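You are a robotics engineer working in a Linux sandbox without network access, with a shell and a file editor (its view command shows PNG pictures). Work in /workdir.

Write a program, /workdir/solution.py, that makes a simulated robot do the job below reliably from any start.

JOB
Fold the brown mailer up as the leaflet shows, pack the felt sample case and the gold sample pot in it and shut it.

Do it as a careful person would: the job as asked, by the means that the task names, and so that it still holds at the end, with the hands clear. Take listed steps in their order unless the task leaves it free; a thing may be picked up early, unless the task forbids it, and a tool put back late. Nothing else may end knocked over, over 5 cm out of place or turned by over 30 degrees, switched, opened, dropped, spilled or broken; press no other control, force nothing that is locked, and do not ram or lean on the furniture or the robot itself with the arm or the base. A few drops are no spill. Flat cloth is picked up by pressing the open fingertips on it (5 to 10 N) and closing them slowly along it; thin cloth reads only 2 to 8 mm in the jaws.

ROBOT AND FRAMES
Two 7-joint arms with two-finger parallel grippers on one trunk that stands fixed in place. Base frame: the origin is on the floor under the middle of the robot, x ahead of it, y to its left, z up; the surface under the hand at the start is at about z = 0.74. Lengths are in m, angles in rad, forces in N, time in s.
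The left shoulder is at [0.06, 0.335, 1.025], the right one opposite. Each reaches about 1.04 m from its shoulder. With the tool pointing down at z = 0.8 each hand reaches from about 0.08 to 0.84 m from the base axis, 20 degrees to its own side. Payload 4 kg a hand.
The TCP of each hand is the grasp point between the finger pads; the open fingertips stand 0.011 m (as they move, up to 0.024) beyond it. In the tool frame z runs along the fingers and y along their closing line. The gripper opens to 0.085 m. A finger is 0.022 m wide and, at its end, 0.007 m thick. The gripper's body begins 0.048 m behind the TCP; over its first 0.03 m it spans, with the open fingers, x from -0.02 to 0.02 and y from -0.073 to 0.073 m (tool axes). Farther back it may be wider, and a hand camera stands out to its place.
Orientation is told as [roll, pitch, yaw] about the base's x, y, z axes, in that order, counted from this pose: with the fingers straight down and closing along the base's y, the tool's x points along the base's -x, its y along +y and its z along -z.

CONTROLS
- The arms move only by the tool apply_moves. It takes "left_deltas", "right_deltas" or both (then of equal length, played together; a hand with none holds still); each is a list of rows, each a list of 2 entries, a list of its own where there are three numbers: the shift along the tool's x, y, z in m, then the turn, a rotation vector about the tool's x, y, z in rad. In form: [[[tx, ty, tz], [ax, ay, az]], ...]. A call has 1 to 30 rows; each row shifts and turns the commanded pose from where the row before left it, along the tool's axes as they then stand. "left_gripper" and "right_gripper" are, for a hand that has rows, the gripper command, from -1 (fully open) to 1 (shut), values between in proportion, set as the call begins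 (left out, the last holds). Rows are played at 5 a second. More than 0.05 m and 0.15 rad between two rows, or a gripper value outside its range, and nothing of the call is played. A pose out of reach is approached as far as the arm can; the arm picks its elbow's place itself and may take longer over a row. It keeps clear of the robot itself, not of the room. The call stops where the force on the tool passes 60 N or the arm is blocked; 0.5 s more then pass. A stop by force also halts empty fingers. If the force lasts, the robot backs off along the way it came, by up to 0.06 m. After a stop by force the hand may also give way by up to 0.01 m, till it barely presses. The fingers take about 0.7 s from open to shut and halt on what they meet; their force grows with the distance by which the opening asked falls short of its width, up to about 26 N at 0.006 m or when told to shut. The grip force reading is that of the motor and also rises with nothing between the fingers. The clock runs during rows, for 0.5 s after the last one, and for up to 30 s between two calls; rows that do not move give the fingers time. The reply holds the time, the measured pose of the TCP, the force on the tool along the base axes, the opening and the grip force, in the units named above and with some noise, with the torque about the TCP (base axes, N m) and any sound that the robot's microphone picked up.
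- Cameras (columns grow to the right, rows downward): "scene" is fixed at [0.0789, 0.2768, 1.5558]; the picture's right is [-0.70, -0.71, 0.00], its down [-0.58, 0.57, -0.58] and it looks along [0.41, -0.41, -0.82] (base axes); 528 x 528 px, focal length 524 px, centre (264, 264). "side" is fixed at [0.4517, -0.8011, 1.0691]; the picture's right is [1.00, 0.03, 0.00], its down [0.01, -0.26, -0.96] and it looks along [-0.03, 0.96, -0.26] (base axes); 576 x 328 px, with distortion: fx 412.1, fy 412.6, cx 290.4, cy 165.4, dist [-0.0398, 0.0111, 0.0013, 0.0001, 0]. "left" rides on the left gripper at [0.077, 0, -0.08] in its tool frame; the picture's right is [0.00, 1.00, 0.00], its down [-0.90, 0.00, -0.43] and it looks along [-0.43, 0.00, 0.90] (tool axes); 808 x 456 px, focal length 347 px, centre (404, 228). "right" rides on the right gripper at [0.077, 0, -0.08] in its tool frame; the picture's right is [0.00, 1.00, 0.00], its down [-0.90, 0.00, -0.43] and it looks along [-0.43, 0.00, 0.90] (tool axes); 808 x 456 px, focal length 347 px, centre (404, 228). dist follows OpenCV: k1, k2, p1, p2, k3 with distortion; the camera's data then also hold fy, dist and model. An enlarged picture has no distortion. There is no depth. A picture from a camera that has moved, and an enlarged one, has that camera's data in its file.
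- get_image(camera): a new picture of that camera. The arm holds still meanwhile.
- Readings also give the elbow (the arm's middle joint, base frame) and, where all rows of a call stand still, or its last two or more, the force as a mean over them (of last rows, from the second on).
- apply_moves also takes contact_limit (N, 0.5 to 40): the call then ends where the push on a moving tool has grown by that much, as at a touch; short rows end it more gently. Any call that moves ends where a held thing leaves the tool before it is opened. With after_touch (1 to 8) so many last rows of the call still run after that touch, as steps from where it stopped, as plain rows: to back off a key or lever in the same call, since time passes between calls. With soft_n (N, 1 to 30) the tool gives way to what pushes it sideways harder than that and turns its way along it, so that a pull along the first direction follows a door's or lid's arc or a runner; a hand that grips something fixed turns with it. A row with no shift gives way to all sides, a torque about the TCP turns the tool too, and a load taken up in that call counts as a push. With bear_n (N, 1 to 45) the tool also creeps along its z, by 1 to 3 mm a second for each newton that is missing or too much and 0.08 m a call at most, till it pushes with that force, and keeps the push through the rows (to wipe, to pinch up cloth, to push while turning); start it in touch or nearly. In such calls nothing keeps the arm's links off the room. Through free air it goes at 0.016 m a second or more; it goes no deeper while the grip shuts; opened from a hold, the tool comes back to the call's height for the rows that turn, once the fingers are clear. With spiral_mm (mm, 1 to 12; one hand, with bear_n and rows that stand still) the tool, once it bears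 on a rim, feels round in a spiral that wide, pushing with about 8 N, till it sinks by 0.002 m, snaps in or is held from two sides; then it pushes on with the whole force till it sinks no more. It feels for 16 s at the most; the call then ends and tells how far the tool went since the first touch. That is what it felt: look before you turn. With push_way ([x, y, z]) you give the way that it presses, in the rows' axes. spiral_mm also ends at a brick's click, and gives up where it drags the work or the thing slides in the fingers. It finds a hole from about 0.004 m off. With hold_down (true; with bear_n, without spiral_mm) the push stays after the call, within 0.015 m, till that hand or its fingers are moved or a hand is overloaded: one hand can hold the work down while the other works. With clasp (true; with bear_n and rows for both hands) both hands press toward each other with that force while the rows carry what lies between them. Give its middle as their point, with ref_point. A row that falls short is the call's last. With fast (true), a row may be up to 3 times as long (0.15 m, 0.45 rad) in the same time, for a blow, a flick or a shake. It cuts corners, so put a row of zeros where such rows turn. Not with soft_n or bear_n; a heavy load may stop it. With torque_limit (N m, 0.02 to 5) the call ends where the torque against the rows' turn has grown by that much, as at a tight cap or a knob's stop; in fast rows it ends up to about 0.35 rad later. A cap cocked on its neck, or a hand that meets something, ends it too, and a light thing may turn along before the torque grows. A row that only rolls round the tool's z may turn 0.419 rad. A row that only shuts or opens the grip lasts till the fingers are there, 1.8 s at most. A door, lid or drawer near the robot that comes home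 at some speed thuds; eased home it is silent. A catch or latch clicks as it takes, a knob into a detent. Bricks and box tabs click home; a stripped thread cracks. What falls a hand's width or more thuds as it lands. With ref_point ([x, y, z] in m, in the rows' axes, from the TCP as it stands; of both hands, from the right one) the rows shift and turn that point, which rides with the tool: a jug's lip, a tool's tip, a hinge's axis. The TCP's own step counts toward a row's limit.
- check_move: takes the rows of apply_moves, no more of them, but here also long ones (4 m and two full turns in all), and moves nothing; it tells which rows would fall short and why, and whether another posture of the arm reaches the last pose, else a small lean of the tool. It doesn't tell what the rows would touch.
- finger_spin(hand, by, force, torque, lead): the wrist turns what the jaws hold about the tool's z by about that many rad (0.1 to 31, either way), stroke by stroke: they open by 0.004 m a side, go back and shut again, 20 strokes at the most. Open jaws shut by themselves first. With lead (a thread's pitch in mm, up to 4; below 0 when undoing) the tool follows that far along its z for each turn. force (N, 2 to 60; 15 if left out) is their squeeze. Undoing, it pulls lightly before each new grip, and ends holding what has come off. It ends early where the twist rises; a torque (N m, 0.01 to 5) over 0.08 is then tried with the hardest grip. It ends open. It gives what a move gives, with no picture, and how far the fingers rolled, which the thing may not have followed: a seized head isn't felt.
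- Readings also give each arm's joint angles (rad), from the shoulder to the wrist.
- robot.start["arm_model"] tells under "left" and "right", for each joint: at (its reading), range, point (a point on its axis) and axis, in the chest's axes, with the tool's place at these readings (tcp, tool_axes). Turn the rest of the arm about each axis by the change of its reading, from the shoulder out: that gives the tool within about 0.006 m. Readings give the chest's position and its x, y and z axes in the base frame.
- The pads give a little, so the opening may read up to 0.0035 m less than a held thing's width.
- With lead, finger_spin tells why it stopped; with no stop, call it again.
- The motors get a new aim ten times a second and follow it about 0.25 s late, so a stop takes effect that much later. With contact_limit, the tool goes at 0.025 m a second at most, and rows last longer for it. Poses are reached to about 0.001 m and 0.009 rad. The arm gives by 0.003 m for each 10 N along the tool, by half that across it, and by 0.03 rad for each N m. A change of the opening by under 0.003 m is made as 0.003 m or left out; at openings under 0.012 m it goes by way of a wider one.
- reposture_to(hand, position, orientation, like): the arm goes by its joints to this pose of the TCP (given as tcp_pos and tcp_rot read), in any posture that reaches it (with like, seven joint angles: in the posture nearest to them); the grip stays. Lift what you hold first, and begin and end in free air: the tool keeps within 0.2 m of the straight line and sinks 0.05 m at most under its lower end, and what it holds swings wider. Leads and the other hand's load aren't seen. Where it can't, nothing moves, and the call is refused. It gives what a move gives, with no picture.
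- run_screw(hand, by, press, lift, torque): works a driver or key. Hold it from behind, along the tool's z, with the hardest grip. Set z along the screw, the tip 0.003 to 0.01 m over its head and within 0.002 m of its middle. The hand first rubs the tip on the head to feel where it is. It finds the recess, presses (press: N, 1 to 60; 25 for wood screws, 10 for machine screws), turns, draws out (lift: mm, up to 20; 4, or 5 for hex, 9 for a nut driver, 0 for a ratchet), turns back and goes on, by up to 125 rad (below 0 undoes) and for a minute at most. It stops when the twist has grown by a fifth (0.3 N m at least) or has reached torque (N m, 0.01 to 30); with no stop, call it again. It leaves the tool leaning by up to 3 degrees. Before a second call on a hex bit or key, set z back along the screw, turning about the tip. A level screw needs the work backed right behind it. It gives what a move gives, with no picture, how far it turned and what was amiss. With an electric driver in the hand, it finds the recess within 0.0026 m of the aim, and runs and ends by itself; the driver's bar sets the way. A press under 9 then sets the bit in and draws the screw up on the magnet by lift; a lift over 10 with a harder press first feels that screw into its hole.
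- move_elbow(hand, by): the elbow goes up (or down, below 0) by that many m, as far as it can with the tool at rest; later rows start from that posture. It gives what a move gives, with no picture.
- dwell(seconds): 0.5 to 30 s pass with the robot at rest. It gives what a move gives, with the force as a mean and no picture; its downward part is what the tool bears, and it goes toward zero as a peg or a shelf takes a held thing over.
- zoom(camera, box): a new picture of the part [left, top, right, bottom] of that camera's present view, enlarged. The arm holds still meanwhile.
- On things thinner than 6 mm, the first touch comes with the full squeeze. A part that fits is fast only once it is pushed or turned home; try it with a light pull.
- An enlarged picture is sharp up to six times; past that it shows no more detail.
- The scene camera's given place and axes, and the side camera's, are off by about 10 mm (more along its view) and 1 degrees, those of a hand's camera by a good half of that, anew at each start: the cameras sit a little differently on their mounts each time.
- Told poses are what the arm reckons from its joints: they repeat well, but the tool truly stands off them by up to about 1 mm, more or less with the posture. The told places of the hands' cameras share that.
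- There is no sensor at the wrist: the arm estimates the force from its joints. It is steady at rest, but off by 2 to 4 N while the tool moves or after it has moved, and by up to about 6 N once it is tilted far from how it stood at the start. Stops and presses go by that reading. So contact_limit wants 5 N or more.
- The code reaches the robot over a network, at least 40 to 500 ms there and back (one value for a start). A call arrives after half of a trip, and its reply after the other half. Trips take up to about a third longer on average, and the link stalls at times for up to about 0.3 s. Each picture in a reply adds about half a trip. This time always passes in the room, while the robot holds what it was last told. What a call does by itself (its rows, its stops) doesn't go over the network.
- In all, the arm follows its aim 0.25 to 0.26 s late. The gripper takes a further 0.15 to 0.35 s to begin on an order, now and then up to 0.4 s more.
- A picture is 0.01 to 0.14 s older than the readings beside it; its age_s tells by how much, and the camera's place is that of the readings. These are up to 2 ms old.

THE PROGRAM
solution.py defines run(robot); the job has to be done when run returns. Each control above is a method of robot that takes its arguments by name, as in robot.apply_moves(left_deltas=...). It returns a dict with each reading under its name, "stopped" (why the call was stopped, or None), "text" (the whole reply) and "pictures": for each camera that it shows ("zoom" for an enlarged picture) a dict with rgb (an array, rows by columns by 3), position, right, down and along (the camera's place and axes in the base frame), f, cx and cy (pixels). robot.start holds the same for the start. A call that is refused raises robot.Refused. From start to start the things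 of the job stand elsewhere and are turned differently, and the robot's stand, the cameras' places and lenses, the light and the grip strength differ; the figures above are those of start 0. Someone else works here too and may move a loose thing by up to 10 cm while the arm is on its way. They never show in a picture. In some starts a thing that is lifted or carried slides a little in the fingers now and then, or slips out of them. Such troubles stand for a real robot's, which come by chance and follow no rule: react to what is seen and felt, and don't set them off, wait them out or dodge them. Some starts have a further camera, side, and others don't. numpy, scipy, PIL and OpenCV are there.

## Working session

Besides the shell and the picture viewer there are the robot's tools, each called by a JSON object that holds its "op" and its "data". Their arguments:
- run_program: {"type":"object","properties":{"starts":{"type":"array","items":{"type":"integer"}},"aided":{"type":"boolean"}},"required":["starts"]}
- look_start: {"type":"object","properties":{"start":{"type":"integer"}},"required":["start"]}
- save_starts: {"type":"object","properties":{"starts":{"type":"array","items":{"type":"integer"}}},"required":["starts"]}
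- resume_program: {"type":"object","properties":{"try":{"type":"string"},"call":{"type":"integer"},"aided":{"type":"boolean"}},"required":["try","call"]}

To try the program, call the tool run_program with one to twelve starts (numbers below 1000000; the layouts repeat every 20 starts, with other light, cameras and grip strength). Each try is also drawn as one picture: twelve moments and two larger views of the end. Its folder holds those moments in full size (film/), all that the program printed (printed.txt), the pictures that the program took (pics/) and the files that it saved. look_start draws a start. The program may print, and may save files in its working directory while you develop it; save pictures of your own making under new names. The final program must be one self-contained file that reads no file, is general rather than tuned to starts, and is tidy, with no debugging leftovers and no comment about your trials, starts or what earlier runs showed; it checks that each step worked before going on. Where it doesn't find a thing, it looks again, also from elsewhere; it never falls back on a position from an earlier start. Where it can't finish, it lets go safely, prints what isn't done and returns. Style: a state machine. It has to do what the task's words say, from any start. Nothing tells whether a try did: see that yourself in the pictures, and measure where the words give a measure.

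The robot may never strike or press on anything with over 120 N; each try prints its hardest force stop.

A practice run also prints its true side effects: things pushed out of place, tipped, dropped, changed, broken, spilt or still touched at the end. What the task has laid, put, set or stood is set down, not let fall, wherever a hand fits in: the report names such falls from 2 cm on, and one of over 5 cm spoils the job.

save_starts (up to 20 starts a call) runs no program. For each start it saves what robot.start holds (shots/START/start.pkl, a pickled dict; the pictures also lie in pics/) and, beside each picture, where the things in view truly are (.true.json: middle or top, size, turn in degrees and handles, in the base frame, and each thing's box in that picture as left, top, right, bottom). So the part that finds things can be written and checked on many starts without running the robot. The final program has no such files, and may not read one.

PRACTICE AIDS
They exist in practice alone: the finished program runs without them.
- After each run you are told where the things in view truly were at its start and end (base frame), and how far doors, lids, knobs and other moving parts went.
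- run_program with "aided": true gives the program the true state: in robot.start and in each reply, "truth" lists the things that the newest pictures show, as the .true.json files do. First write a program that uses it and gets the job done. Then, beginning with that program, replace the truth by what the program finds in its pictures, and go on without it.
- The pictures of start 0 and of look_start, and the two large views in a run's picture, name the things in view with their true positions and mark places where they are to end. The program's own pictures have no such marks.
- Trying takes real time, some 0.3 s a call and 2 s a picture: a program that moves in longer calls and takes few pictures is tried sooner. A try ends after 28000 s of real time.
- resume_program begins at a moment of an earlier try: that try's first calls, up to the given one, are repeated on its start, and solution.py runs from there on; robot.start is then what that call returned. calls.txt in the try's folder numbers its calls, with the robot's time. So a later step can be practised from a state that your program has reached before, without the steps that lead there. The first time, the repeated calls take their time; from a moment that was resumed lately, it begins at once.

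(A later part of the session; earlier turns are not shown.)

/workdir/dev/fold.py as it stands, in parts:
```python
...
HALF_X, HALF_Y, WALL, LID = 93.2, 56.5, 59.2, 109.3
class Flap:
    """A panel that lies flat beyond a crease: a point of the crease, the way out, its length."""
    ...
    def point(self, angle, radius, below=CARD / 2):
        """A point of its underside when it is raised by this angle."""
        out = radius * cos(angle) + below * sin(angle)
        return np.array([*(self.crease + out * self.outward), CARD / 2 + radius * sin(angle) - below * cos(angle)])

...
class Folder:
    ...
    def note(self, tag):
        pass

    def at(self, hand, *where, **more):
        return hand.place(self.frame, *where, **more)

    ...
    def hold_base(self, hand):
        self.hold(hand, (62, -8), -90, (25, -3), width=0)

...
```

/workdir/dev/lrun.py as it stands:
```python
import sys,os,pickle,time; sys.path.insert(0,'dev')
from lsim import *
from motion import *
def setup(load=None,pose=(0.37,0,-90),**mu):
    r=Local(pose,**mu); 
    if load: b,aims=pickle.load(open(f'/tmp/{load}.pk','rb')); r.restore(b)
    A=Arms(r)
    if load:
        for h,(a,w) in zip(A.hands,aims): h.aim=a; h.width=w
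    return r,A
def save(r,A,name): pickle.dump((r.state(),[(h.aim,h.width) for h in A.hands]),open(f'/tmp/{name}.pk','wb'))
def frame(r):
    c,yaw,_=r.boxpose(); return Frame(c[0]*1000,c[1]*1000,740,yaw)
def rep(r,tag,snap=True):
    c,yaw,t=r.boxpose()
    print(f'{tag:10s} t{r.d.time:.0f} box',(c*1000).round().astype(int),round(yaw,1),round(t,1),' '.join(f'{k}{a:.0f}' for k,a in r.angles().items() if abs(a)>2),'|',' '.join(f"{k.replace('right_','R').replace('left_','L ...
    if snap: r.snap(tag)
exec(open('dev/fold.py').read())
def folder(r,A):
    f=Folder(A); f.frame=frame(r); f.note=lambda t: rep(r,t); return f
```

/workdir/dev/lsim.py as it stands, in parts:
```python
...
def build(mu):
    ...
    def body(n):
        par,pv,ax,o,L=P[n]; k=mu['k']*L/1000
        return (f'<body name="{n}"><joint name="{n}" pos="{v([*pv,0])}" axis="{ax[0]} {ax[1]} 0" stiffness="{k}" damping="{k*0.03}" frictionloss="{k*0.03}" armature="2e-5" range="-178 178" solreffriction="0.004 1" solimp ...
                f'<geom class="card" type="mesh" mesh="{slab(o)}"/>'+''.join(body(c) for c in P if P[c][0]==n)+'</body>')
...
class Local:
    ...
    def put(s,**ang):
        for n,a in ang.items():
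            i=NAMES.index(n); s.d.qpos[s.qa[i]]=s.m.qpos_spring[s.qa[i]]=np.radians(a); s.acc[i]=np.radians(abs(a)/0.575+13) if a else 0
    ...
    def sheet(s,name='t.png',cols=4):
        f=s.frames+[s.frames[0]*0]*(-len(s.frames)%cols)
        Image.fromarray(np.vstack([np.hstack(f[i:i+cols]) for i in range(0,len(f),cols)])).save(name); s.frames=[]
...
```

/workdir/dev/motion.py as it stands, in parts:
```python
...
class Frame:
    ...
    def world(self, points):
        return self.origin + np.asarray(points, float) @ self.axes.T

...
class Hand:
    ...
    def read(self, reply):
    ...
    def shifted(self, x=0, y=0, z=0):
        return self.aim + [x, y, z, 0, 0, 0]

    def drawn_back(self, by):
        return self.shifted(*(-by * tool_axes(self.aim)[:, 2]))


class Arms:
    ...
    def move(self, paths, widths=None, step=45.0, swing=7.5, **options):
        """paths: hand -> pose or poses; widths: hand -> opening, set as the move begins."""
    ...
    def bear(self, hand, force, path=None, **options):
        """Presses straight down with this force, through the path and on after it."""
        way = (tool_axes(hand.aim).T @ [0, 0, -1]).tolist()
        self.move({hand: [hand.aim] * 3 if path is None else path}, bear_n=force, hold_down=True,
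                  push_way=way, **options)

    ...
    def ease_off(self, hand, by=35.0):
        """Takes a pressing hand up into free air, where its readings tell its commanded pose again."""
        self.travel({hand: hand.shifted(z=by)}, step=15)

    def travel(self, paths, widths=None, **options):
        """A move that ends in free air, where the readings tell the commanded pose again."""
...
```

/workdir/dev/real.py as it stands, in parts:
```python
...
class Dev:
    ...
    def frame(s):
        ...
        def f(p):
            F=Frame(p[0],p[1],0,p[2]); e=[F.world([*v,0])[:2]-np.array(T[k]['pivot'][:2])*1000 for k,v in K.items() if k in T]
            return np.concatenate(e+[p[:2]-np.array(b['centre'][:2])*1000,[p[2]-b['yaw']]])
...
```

```bash
cd /workdir; python - <<'E'
s=open('dev/lsim.py').read()
s=s.replace("k=mu['k']*L/1000\n","k=mu['k']*L/1000*{'top':mu.get('ktop',2.0),'in':mu.get('kin',0.5)}.get(n[1:],1)\n")
open('dev/lsim.py','w').write(s)
E
cat > dev/seat.py <<'E'
def seat(f,A,L,R):
    top=Flap((HALF_X,0),(1,0),0)
    def ramp(at,lean): return f.at(R,(at[0],-12,at[2]),-360,(lean,-6),width=0)
    A.travel({R:[f.at(R,(150,-12,130),-90,(20,-10),width=0),f.at(R,(230,-30,130),-200,(20,-10),width=0),f.at(R,(230,-12,130),-360,(20,-6),width=0),ramp((160,0,50),50)]},{R:0}); f.note('behind')
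    A.move({R:[ramp(top.point(a,64,2),50) for a in (50,60,70,80,90)]},step=8); f.note('upright')
    for at,lean in(((90,0,62),35),((88,0,60),20),((86,0,57),10),((86,0,53),5)):
        A.move({R:ramp(at,lean)},step=4,swing=5); f.note('press')
    A.bear(R,12); f.note('bear')
    A.ease_off(L,35)
    def push(x,z): return f.at(L,(-x,-12,z),-90,(42,-3),(-6.7,0,0),width=0)
    A.move({L:[push(0,40),push(35,40)]}); f.note('L near')
    for x,z in((55,25),(70,18),(80,15),(86,15)):
        A.move({L:push(x,z)},step=5); f.note('push')
    for n in (20,30,40):
        A.bear(R,n); f.note('bear')
    A.move({L:push(30,30)}); A.ease_off(R,45); f.note('free')
E
cat > dev/l3.py <<'E'
from lrun import *
exec(open('dev/seat.py').read())
r,A=setup(pose=(0.438,-0.023,-99)); L,R=A.hands; f=folder(r,A)
r.put(front=84,back=84,tuck=15,rfe=80,lfe=-40,rbe=80,lbe=-29,rout=47,rtop=28,rin=66)
r.views=[(10,15)]; r.kw=dict(scale=1500,at=(60,0,80))
A.move({R:f.at(R,(200,-60,150),-125),L:f.at(L,(200,-20,150),-90,(20,0))})
A.move({L:f.at(L,(62,-20,150),-90,(20,-8))},{L:0})
f.hold_base(L)
try: seat(f,A,L,R)
finally: r.sheet()
E
python dev/l3.py | cut -c1-250
```

```text
behind     t19 box [439 -23 741] -98.3 0.0 front83 back84 tuck15 rfe81 rbe82 rout47 rtop28 rin66 lfe-40 lbe-29 | Lpad0:base=42 
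upright    t22 box [439 -22 741] -98.2 0.0 front82 back83 tuck15 rfe87 rbe87 rout78 rtop47 rin68 lfe-40 lbe-29 | Lpad0:base=40 Rpad0:rin=7 Rpad0:rtop=14 
press      t23 box [439 -22 741] -98.2 0.0 front83 back83 tuck15 rfe87 rbe87 rout77 rtop60 rin62 lfe-40 lbe-29 | Lpad0:base=36 Rpad0:rtop=21 Rpad0:rin=19 Rpad1:rin=2 
press      t24 box [439 -22 741] -98.2 0.0 front83 back83 tuck15 rfe87 rbe86 rout74 rtop47 rin74 lfe-40 lbe-29 | Lpad0:base=37 Rpad0:rin=20 Rpad1:rin=4 
press      t25 box [439 -22 741] -98.1 0.0 front83 back83 tuck15 rfe86 rbe86 rout70 rtop41 rin80 lfe-40 lbe-29 | Lpad0:base=33 Rpad0:rin=17 Rpad1:rin=2 
press      t26 box [439 -22 741] -98.1 0.0 front84 back84 tuck15 rfe86 rbe86 rout68 rtop41 rin79 lfe-40 lbe-29 | Lpad0:base=37 Rpad0:rin=22 Rpad1:rin=3 
bear       t28 box [439 -22 741] -98.0 0.0 front85 back85 tuck15 rfe85 rbe85 rout59 rtop36 rin85 lfe-40 lbe-29 | Lpad0:base=37 Rpad0:rin=22 Rpad1:rin=2 
L near     t31 box [439 -22 741] -98.0 0.0 front86 back86 tuck15 rfe85 rbe85 rout57 rtop36 rin86 lfe-40 lbe-29 | Lpad0:base=34 Rpad0:rin=14 
push       t33 box [439 -22 741] -98.0 0.0 front86 back86 tuck15 rfe85 rbe85 rout57 rtop36 rin86 lfe-40 lbe-29 | Rpad0:rin=11 
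push       t34 box [439 -22 741] -98.0 0.0 front86 back86 tuck15 rfe85 rbe85 rout57 rtop36 rin86 lfe-40 lbe-29 | Rpad0:rin=11 
push       t35 box [439 -22 741] -98.0 0.0 front86 back86 tuck15 rfe85 rbe85 rout57 rtop36 rin86 lfe-40 lbe-29 | Rpad0:rin=11 
push       t36 box [439 -22 744] -98.0 1.4 front86 back86 tuck15 rfe85 rbe85 rout56 rtop36 rin86 lfe-40 lbe-29 | Rpad0:rin=11 Lcoup1:rin=4 
bear       t39 box [439 -22 743] -98.0 0.7 front86 back86 tuck15 rfe85 rbe84 rout55 rtop36 rin86 lfe-40 lbe-29 | Lcoup1:rin=4 Rpad0:rin=19 Rpad1:rin=1 
bear       t41 box [439 -22 741] -97.9 0.0 front86 back86 tuck15 rfe85 rbe85 rout53 rtop35 rin87 lfe-40 lbe-29 | Lcoup1:rin=3 Rpad0:rin=24 Rpad1:rin=5 
bear       t44 box [439 -22 741] -97.9 0.1 front87 back87 tuck15 rfe85 rbe85 rout53 rtop34 rin88 lfe-40 lbe-29 | Lcoup1:rin=2 Rpad0:rin=28 Rpad1:rin=8 
free       t47 box [439 -21 741] -98.0 0.0 front85 back84 tuck15 rfe82 rbe82 rout48 rtop30 rin68 lfe-40 lbe-29 | Rpad0:rin=29 Rpad1:rin=8 
```

```bash
cd /workdir; cat > dev/seat.py <<'E'
def seat(f,A,L,R):
    A.move({R:f.at(R,(89.8,0,18),-90,(0,-10),width=14)},{R:14})
    A.move({R:f.at(R,(89.6,-20,18),-90,(0,-15),width=11)},step=8); A.move({},{R:10}); f.note('caged')
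    A.ease_off(L,45)
    def press(x,z,lean=52): return f.at(L,(-x,28,z),-90,(lean,-14),(7,0,-1),width=0)
    A.move({L:[f.at(L,(55,0,60),-90,(30,-10),width=0),press(0,85),press(88,78)]}); f.note('L near')
    A.move({L:press(88,66)},step=4); f.note('touch')
    for i in range(7):
        A.move({L:L.shifted(z=-3.5)},step=2); f.note('press')
    A.move({L:press(88,80)},step=8); f.note('off')
    A.move({L:press(0,100)},{R:30}); A.move({R:R.drawn_back(70)}); f.note('free')
E
cat > dev/l3.py <<'E'
from lrun import *
exec(open('dev/seat.py').read())
r,A=setup(pose=(0.438,-0.023,-99)); L,R=A.hands; f=folder(r,A)
r.put(front=84,back=84,tuck=15,rfe=88,lfe=-40,rbe=88,lbe=-29,rout=89,rtop=62,rin=116)
r.views=[(10,15)]; r.kw=dict(scale=1500,at=(60,0,80))
A.move({R:f.at(R,(89.8,0,100),-90,(0,-10)),L:f.at(L,(200,-20,150),-90,(20,0))},{R:20})
A.move({L:f.at(L,(62,-20,150),-90,(20,-8))},{L:0})
f.hold_base(L)
try: seat(f,A,L,R)
finally: r.sheet()
E
python dev/l3.py | cut -c1-250
cat > dev/t1.py <<'E'
def trial(d,f,A,L,R):
    f.frame=d.frame(); d.at=f.frame.world((70,0,60)); d.half=90; R.width=0
    seat(f,A,L,R)
E
cat dev/motion.py dev/fold.py dev/real.py dev/seat.py dev/t1.py > solution.py
```

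```text
caged      t11 box [438 -23 741] -98.8 0.0 front83 back85 tuck15 rfe90 rbe90 rout90 rtop90 rin90 lfe-40 lbe-29 | Lpad0:base=42 Rpad1:rout=6 Rpad0:rin=2 
L near     t15 box [438 -23 741] -98.8 0.0 front83 back84 tuck15 rfe90 rbe90 rout90 rtop90 rin90 lfe-40 lbe-29 | Lpad0:base=27 
touch      t16 box [438 -23 741] -98.8 0.0 front83 back84 tuck15 rfe90 rbe90 rout90 rtop90 rin90 lfe-40 lbe-29 |  
press      t17 box [438 -23 741] -98.8 0.0 front84 back84 tuck15 rfe90 rbe90 rout90 rtop90 rin90 lfe-40 lbe-29 |  
press      t18 box [438 -23 741] -98.8 0.0 front84 back84 tuck15 rfe90 rbe90 rout90 rtop90 rin90 lfe-40 lbe-29 | Lpad0:rtop=5 
press      t19 box [438 -23 741] -98.8 0.0 front84 back84 tuck15 rfe90 rbe90 rout90 rtop91 rin90 lfe-40 lbe-29 | Lpad0:rtop=12 
press      t20 box [438 -23 741] -98.8 0.0 front84 back84 tuck15 rfe90 rbe90 rout90 rtop91 rin90 lfe-40 lbe-29 | Lpad0:rtop=19 
press      t21 box [438 -23 741] -98.8 0.0 front84 back84 tuck15 rfe90 rbe90 rout90 rtop91 rin90 lfe-40 lbe-29 | Rpad1:rout=0 Lpad0:rtop=25 Lpad1:rtop=1 
press      t22 box [438 -23 741] -98.8 0.0 front84 back84 tuck15 rfe90 rbe90 rout90 rtop91 rin90 lfe-40 lbe-29 | Lpad0:rtop=28 Lpad1:rtop=5 
press      t23 box [438 -23 741] -98.8 0.1 front84 back84 tuck15 rfe90 rbe90 rout90 rtop92 rin89 lfe-40 lbe-29 | Lpad0:rtop=32 Lpad1:rtop=9 
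off        t24 box [438 -23 741] -98.8 0.0 front84 back84 tuck15 rfe90 rbe90 rout90 rtop90 rin90 lfe-40 lbe-29 | Rpad1:rout=0 Lpad0:rtop=31 Lpad1:rtop=9 
free       t26 box [438 -23 741] -98.8 0.0 front84 back84 tuck15 rfe90 rbe90 rout90 rtop90 rin90 lfe-40 lbe-29 |  
```

{"op": "resume_program", "data": {"try": "025_start14", "call": 160, "aided": true}}

```text
start 14: the program ran to its end; ended at 252 s after 32 calls; force stops 0; side effects: assay box right side is still touched; assay box right inner is still touched; assay box front is still touched; picture: runs/027_start14/film.png
truly, at the start (base frame, m): brown mailer middle [0.466, -0.018, 0.741], turned -97.0 degrees; felt sample case middle [0.491, 0.345, 0.748], turned 49.0 degrees; brown mailer inside top [0.47, -0.018, 0.743], turned -97.0 degrees; gold sample pot middle [0.426, -0.306, 0.748], turned 153.0 degrees; brown mailer left inner wall middle [0.488, 0.169, 0.741], turned to 0.0 degrees (shut 90.0, open 0.0); brown mailer left wall top middle [0.484, 0.137, 0.741], turned to 0.0 degrees (shut 90.0, open 0.0); brown mailer left outer wall middle [0.481, 0.105, 0.741], turned to -0.0 degrees (shut 90.0, open 0.0); brown mailer left back ear middle [0.564, 0.087, 0.741], turned to 0.0 degrees (shut 90.0, open 0.0); brown mailer left front ear middle [0.396, 0.106, 0.741], turned to -0.0 degrees (shut 90.0, open 0.0); brown mailer left lid wing middle [0.649, 0.066, 0.741], turned to 0.0 degrees (shut 90.0, open 0.0); brown mailer right inner wall middle [0.445, -0.205, 0.741], turned to 0.0 degrees (shut 90.0, open 0.0); brown mailer right wall top middle [0.448, -0.172, 0.741], turned to 0.0 degrees (shut 90.0, open 0.0); brown mailer back wall middle [0.552, -0.028, 0.741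], turned to -0.0 degrees (shut 90.0, open 0.0); brown mailer right outer wall middle [0.452, -0.14, 0.741], turned to -0.0 degrees (shut 90.0, open 0.0); brown mailer right back ear middle [0.537, -0.141, 0.741], turned to 0.0 degrees (shut 90.0, open 0.0); brown mailer front wall middle [0.381, -0.008, 0.741], turned to 0.0 degrees (shut 90.0, open 0.0)
truly, at the end (base frame, m): brown mailer middle [0.408, -0.034, 0.786], turned -99.0 degrees; felt sample case middle [0.491, 0.345, 0.748], turned 49.0 degrees; brown mailer inside top [0.413, -0.034, 0.786], turned -99.0 degrees; gold sample pot middle [0.426, -0.306, 0.748], turned 153.0 degrees; brown mailer right front ear middle [0.374, -0.114, 0.839], turned to 89.2 degrees (shut 90.0, open 0.0); brown mailer right inner wall middle [0.411, -0.106, 0.83], turned to 101.6 degrees (shut 90.0, open 0.0); brown mailer right outer wall middle [0.405, -0.124, 0.825], turned to 88.2 degrees (shut 90.0, open 0.0); brown mailer right wall top middle [0.418, -0.121, 0.854], turned to 51.3 degrees (shut 90.0, open 0.0); brown mailer lid middle [0.516, -0.041, 0.864], turned to -0.5 degrees (shut 90.0, open 0.0); brown mailer right back ear middle [0.438, -0.127, 0.813], turned to 89.2 degrees (shut 90.0, open 0.0); brown mailer back wall middle [0.474, -0.043, 0.791], turned to 83.6 degrees (shut 90.0, open 0.0); brown mailer front wall middle [0.365, -0.021, 0.835], turned to 82.5 degrees (shut 90.0, open 0.0); brown mailer left lid wing middle [0.532, 0.061, 0.852], turned to 0.1 degrees (shut 90.0, open 0.0); brown mailer tuck flap middle [0.549, -0.037, 0.937], turned to 15.0 degrees (shut 90.0, open 0.0); brown mailer right lid wing middle [0.5, -0.142, 0.878], turned to 0.2 degrees (shut 90.0, open 0.0); brown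 mailer left outer wall middle [0.428, 0.087, 0.771], turned to 0.7 degrees (shut 90.0, open 0.0)
truly, parts that move: brown mailer left inner wall turns from 90 (shut) to 0 (open) degrees: 0 at the start, 0 to 0.5 on the way, 0.5 at the end; brown mailer left wall top turns from 90 (shut) to 0 (open) degrees: 0 at the start, -0.6 to 0 on the way, -0.6 at the end; brown mailer left outer wall turns from 90 (shut) to 0 (open) degrees: -0 at the start, -0 to 0.8 on the way, 0.7 at the end; brown mailer left back ear turns from 90 (shut) to 0 (open) degrees: 0 at the start, 0 to 0 on the way, 0 at the end; brown mailer left front ear turns from 90 (shut) to 0 (open) degrees: -0 at the start, -40.7 to -0 on the way, -40.7 at the end; brown mailer left lid wing turns from 90 (shut) to 0 (open) degrees: 0 at the start, 0 to 0.1 on the way, 0.1 at the end; brown mailer right inner wall turns from 90 (shut) to 0 (open) degrees: 0 at the start, 0 to 122.5 on the way, 101.6 at the end; brown mailer right wall top turns from 90 (shut) to 0 (open) degrees: 0 at the start, 0 to 68.5 on the way, 51.3 at the end
frame [438.5 -23.9 -98.9]
caged     #7 t231 [0.439, -0.024, 0.741] -99.0 0 back84 front82 lfe-41 rbe90 rfe90 rin121 rout90 rtop58 L[-4,4,32]w0e[0,0,0] R[1,-1,-1]w10e[1,0,1]
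L near    #11 t236 [0.438, -0.024, 0.742] -99.0 0 back84 front82 lfe-41 rbe90 rfe90 rin119 rout90 rtop60 tuck15 L[-1,2,0]w0e[0,0,0] R[0,-2,-2]w9e[0,0,1]
touch     #13 t238 [0.438, -0.024, 0.742] -99.0 0 back84 front82 lfe-41 rbe90 rfe90 rin119 rout90 rtop61 tuck15 L[-1,0,1]w0e[0,0,0] R[0,-2,-1]w9e[0,0,1]
press     #15 t239 [0.438, -0.023, 0.742] -99.0 0 back84 front82 lfe-41 rbe90 rfe90 rin119 rout90 rtop61 tuck15 L[-2,0,4]w0e[0,0,2] R[0,-2,-1]w9e[0,0,1]
press     #17 t240 [0.438, -0.023, 0.741] -99.0 0 back84 front82 lfe-41 rbe90 rfe90 rin119 rout90 rtop61 tuck15 L[-2,1,9]w0e[1,-1,4] R[0,-2,-1]w9e[0,0,1]
press     #19 t242 [0.438, -0.023, 0.742] -99.0 0 back84 front82 lfe-41 rbe90 rfe90 rin119 rout90 rtop61 tuck15 L[-2,2,13]w0e[1,-1,7] R[0,-2,-1]w9e[0,0,1]
press     #21 t243 [0.438, -0.023, 0.742] -99.0 0 back84 front82 lfe-41 rbe90 rfe90 rin118 rout90 rtop62 tuck15 L[-2,2,19]w0e[1,-2,10] R[0,-2,-1]w9e[0,0,1]
press     #23 t244 [0.438, -0.024, 0.743] -99.0 1 back84 front82 lfe-41 rbe90 rfe90 rin116 rout90 rtop63 tuck15 L[-3,3,24]w0e[1,-2,12] R[1,-3,-1]w9e[0,0,1]
press     #25 t246 [0.438, -0.024, 0.743] -99.0 1 back84 front82 lfe-41 rbe90 rfe90 rin114 rout90 rtop66 tuck15 L[-4,4,28]w0e[1,-2,15] R[1,-3,-1]w9e[0,0,1]
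press     #27 t247 [0.438, -0.024, 0.743] -99.0 1 back84 front82 lfe-41 rbe90 rfe90 rin112 rout90 rtop68 tuck15 L[-5,5,34]w0e[1,-3,18] R[1,-4,-1]w10e[0,0,0]
off       #29 t249 [0.438, -0.023, 0.742] -99.0 0 back84 front82 lfe-41 rbe90 rfe90 rin112 rout90 rtop68 tuck15 L[-1,1,0]w0e[1,1,0] R[1,-1,-1]w9e[0,0,1]
free      #32 t252 [0.408, -0.034, 0.786] -99.0 23 back84 front82 rbe89 rfe89 rin102 rout88 rtop51 tuck15 L[-2,1,0]w0e[0,1,-1] R[-1,-1,0]w30e[0,0,1]
```

```bash
cd /workdir; cat > dev/seat.py <<'E'
def seat(f,A,L,R):
    def cage(w): return f.at(R,(94.6-w/2,-20,18),-90,(0,-15),width=w)
    A.move({R:f.at(R,(88,0,18),-90,(0,-10),width=18)},{R:18})
    A.move({R:cage(14)},step=8); A.move({},{R:14}); f.note('caged')
    A.ease_off(L,45)
    def press(x,z,lean=52): return f.at(L,(-x,28,z),-90,(lean,-14),(7,0,-1),width=0)
    A.move({L:[f.at(L,(55,0,60),-90,(30,-10),width=0),press(0,85),press(86,78)]})
    A.move({L:press(86,64)},step=4); f.note('touch')
    for i in range(6):
        A.move({L:L.shifted(z=-4)},step=2); f.note('press')
    A.move({R:cage(10)},{R:0}); f.note('shut')
    A.move({R:cage(30)},{R:30}); f.note('open')
    A.move({L:press(88,80)},step=8); f.note('off')
E
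cat dev/motion.py dev/fold.py dev/real.py dev/seat.py dev/t1.py > solution.py
```

```text
(no output)
```

{"op": "resume_program", "data": {"try": "025_start14", "call": 160, "aided": true}}

```text
start 14: the program ran to its end; ended at 254 s after 30 calls; force stops 0; side effects: none; picture: runs/028_start14/film.png
truly, at the start (base frame, m): brown mailer middle [0.466, -0.018, 0.741], turned -97.0 degrees; felt sample case middle [0.491, 0.345, 0.748], turned 49.0 degrees; brown mailer inside top [0.47, -0.018, 0.743], turned -97.0 degrees; gold sample pot middle [0.426, -0.306, 0.748], turned 153.0 degrees; brown mailer left inner wall middle [0.488, 0.169, 0.741], turned to 0.0 degrees (shut 90.0, open 0.0); brown mailer left wall top middle [0.484, 0.137, 0.741], turned to 0.0 degrees (shut 90.0, open 0.0); brown mailer left outer wall middle [0.481, 0.105, 0.741], turned to -0.0 degrees (shut 90.0, open 0.0); brown mailer left back ear middle [0.564, 0.087, 0.741], turned to 0.0 degrees (shut 90.0, open 0.0); brown mailer left front ear middle [0.396, 0.106, 0.741], turned to -0.0 degrees (shut 90.0, open 0.0); brown mailer left lid wing middle [0.649, 0.066, 0.741], turned to 0.0 degrees (shut 90.0, open 0.0); brown mailer right inner wall middle [0.445, -0.205, 0.741], turned to 0.0 degrees (shut 90.0, open 0.0); brown mailer right wall top middle [0.448, -0.172, 0.741], turned to 0.0 degrees (shut 90.0, open 0.0); brown mailer back wall middle [0.552, -0.028, 0.741], turned to -0.0 degrees (shut 90.0, open 0.0); brown mailer right outer wall middle [0.452, -0.14, 0.741], turned to -0.0 degrees (shut 90.0, open 0.0); brown mailer right back ear middle [0.537, -0.141, 0.741], turned to 0.0 degrees (shut 90.0, open 0.0); brown mailer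 front wall middle [0.381, -0.008, 0.741], turned to 0.0 degrees (shut 90.0, open 0.0)
truly, at the end (base frame, m): brown mailer middle [0.462, -0.036, 0.741], turned -115.0 degrees; felt sample case middle [0.491, 0.345, 0.748], turned 49.0 degrees; brown mailer inside top [0.466, -0.037, 0.743], turned -115.0 degrees; gold sample pot middle [0.426, -0.306, 0.748], turned 153.0 degrees; brown mailer right front ear middle [0.395, -0.104, 0.771], turned to 89.5 degrees (shut 90.0, open 0.0); brown mailer right inner wall middle [0.426, -0.114, 0.773], turned to 98.1 degrees (shut 90.0, open 0.0); brown mailer right outer wall middle [0.423, -0.121, 0.771], turned to 89.6 degrees (shut 90.0, open 0.0); brown mailer right wall top middle [0.424, -0.118, 0.801], turned to 81.1 degrees (shut 90.0, open 0.0); brown mailer right back ear middle [0.454, -0.131, 0.771], turned to 89.5 degrees (shut 90.0, open 0.0); brown mailer right lid wing middle [0.475, -0.156, 0.856], turned to 0.2 degrees (shut 90.0, open 0.0); brown mailer lid middle [0.518, -0.062, 0.855], turned to -0.5 degrees (shut 90.0, open 0.0); brown mailer front wall middle [0.41, -0.012, 0.771], turned to 87.6 degrees (shut 90.0, open 0.0); brown mailer back wall middle [0.515, -0.06, 0.771], turned to 87.6 degrees (shut 90.0, open 0.0); brown mailer tuck flap middle [0.516, -0.061, 0.935], turned to 15.0 degrees (shut 90.0, open 0.0); brown mailer left lid wing middle [0.562, 0.032, 0.856], turned to 0.1 degrees (shut 90.0, open 0.0); brown mailer left back ear middle [0.572, 0.036, 0.769], turned to -29.1 degrees (shut 90.0, open 0.0)
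truly, parts that move: brown mailer left inner wall turns from 90 (shut) to 0 (open) degrees: 0 at the start, 0 to 0.5 on the way, 0.5 at the end; brown mailer left wall top turns from 90 (shut) to 0 (open) degrees: 0 at the start, -0.6 to 0 on the way, -0.6 at the end; brown mailer left outer wall turns from 90 (shut) to 0 (open) degrees: -0 at the start, -0 to 0.3 on the way, 0.1 at the end; brown mailer left back ear turns from 90 (shut) to 0 (open) degrees: 0 at the start, -29.1 to 0 on the way, -29.1 at the end; brown mailer left front ear turns from 90 (shut) to 0 (open) degrees: -0 at the start, -40.7 to -0 on the way, -40.4 at the end; brown mailer left lid wing turns from 90 (shut) to 0 (open) degrees: 0 at the start, 0 to 0.1 on the way, 0.1 at the end; brown mailer right inner wall turns from 90 (shut) to 0 (open) degrees: 0 at the start, 0 to 123.3 on the way, 98.1 at the end; brown mailer right wall top turns from 90 (shut) to 0 (open) degrees: 0 at the start, 0 to 81.2 on the way, 81.1 at the end
frame [438.5 -23.9 -98.9]
caged     #7 t232 [0.439, -0.024, 0.741] -99.0 0 back84 front82 lfe-41 rbe90 rfe90 rin122 rout90 rtop51 L[-4,4,32]w0e[0,0,0] R[1,1,0]w15e[1,0,1]
touch     #12 t238 [0.438, -0.025, 0.741] -99.0 0 back84 front82 lfe-41 rbe90 rfe90 rin121 rout90 rtop51 tuck15 L[-1,0,1]w0e[0,0,0] R[1,-1,-1]w15e[0,-1,1]
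press     #14 t240 [0.438, -0.025, 0.742] -99.0 0 back84 front82 lfe-41 rbe90 rfe90 rin121 rout90 rtop51 tuck15 L[-2,2,6]w0e[0,0,2] R[2,-2,-1]w15e[0,-1,1]
press     #16 t241 [0.438, -0.025, 0.742] -99.0 1 back84 front82 lfe-41 rbe90 rfe90 rin117 rout90 rtop56 tuck15 L[-2,4,11]w0e[0,0,5] R[2,-3,-1]w15e[0,-1,1]
press     #18 t242 [0.438, -0.026, 0.743] -99.0 1 back84 front82 lfe-41 rbe89 rfe89 rin103 rout89 rtop70 tuck15 L[-3,5,16]w0e[0,0,8] R[2,-4,-1]w15e[0,-2,0]
press     #20 t245 [0.439, -0.026, 0.743] -99.0 1 back84 front82 lfe-41 rbe89 rfe89 rin102 rout89 rtop72 tuck15 L[-4,7,23]w0e[0,-1,11] R[1,-5,-1]w15e[0,-2,0]
press     #22 t246 [0.439, -0.026, 0.744] -99.0 2 back84 front82 lfe-41 rbe89 rfe89 rin102 rout89 rtop72 tuck15 L[-5,8,28]w0e[1,-1,15] R[2,-5,-1]w16e[0,-2,0]
press     #24 t248 [0.439, -0.026, 0.744] -99.0 2 back84 front82 lfe-41 rbe89 rfe89 rin101 rout89 rtop72 tuck15 L[-6,9,34]w0e[1,-1,19] R[2,-6,-1]w16e[0,-3,0]
shut      #26 t250 [0.44, -0.026, 0.743] -99.0 1 back84 front83 lfe-41 rbe90 rfe90 rin109 rout90 rtop71 tuck15 L[-6,11,34]w0e[1,0,19] R[1,-6,-1]w10e[0,-3,1]
  # 27 heard: click, click
open      #28 t252 [0.462, -0.036, 0.742] -114.0 1 back87 front87 rbe90 rfe90 rin98 rout90 rtop81 tuck15 L[0,2,-2]w0e[-1,2,-2] R[-1,-2,0]w30e[-1,-1,0]
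off       #30 t254 [0.462, -0.036, 0.741] -115.0 0 back88 front88 lfe-40 rbe90 rfe90 rin98 rout90 rtop81 tuck15 L[0,8,-6]w0e[0,3,-4] R[-1,-7,5]w30e[1,-3,3]
```

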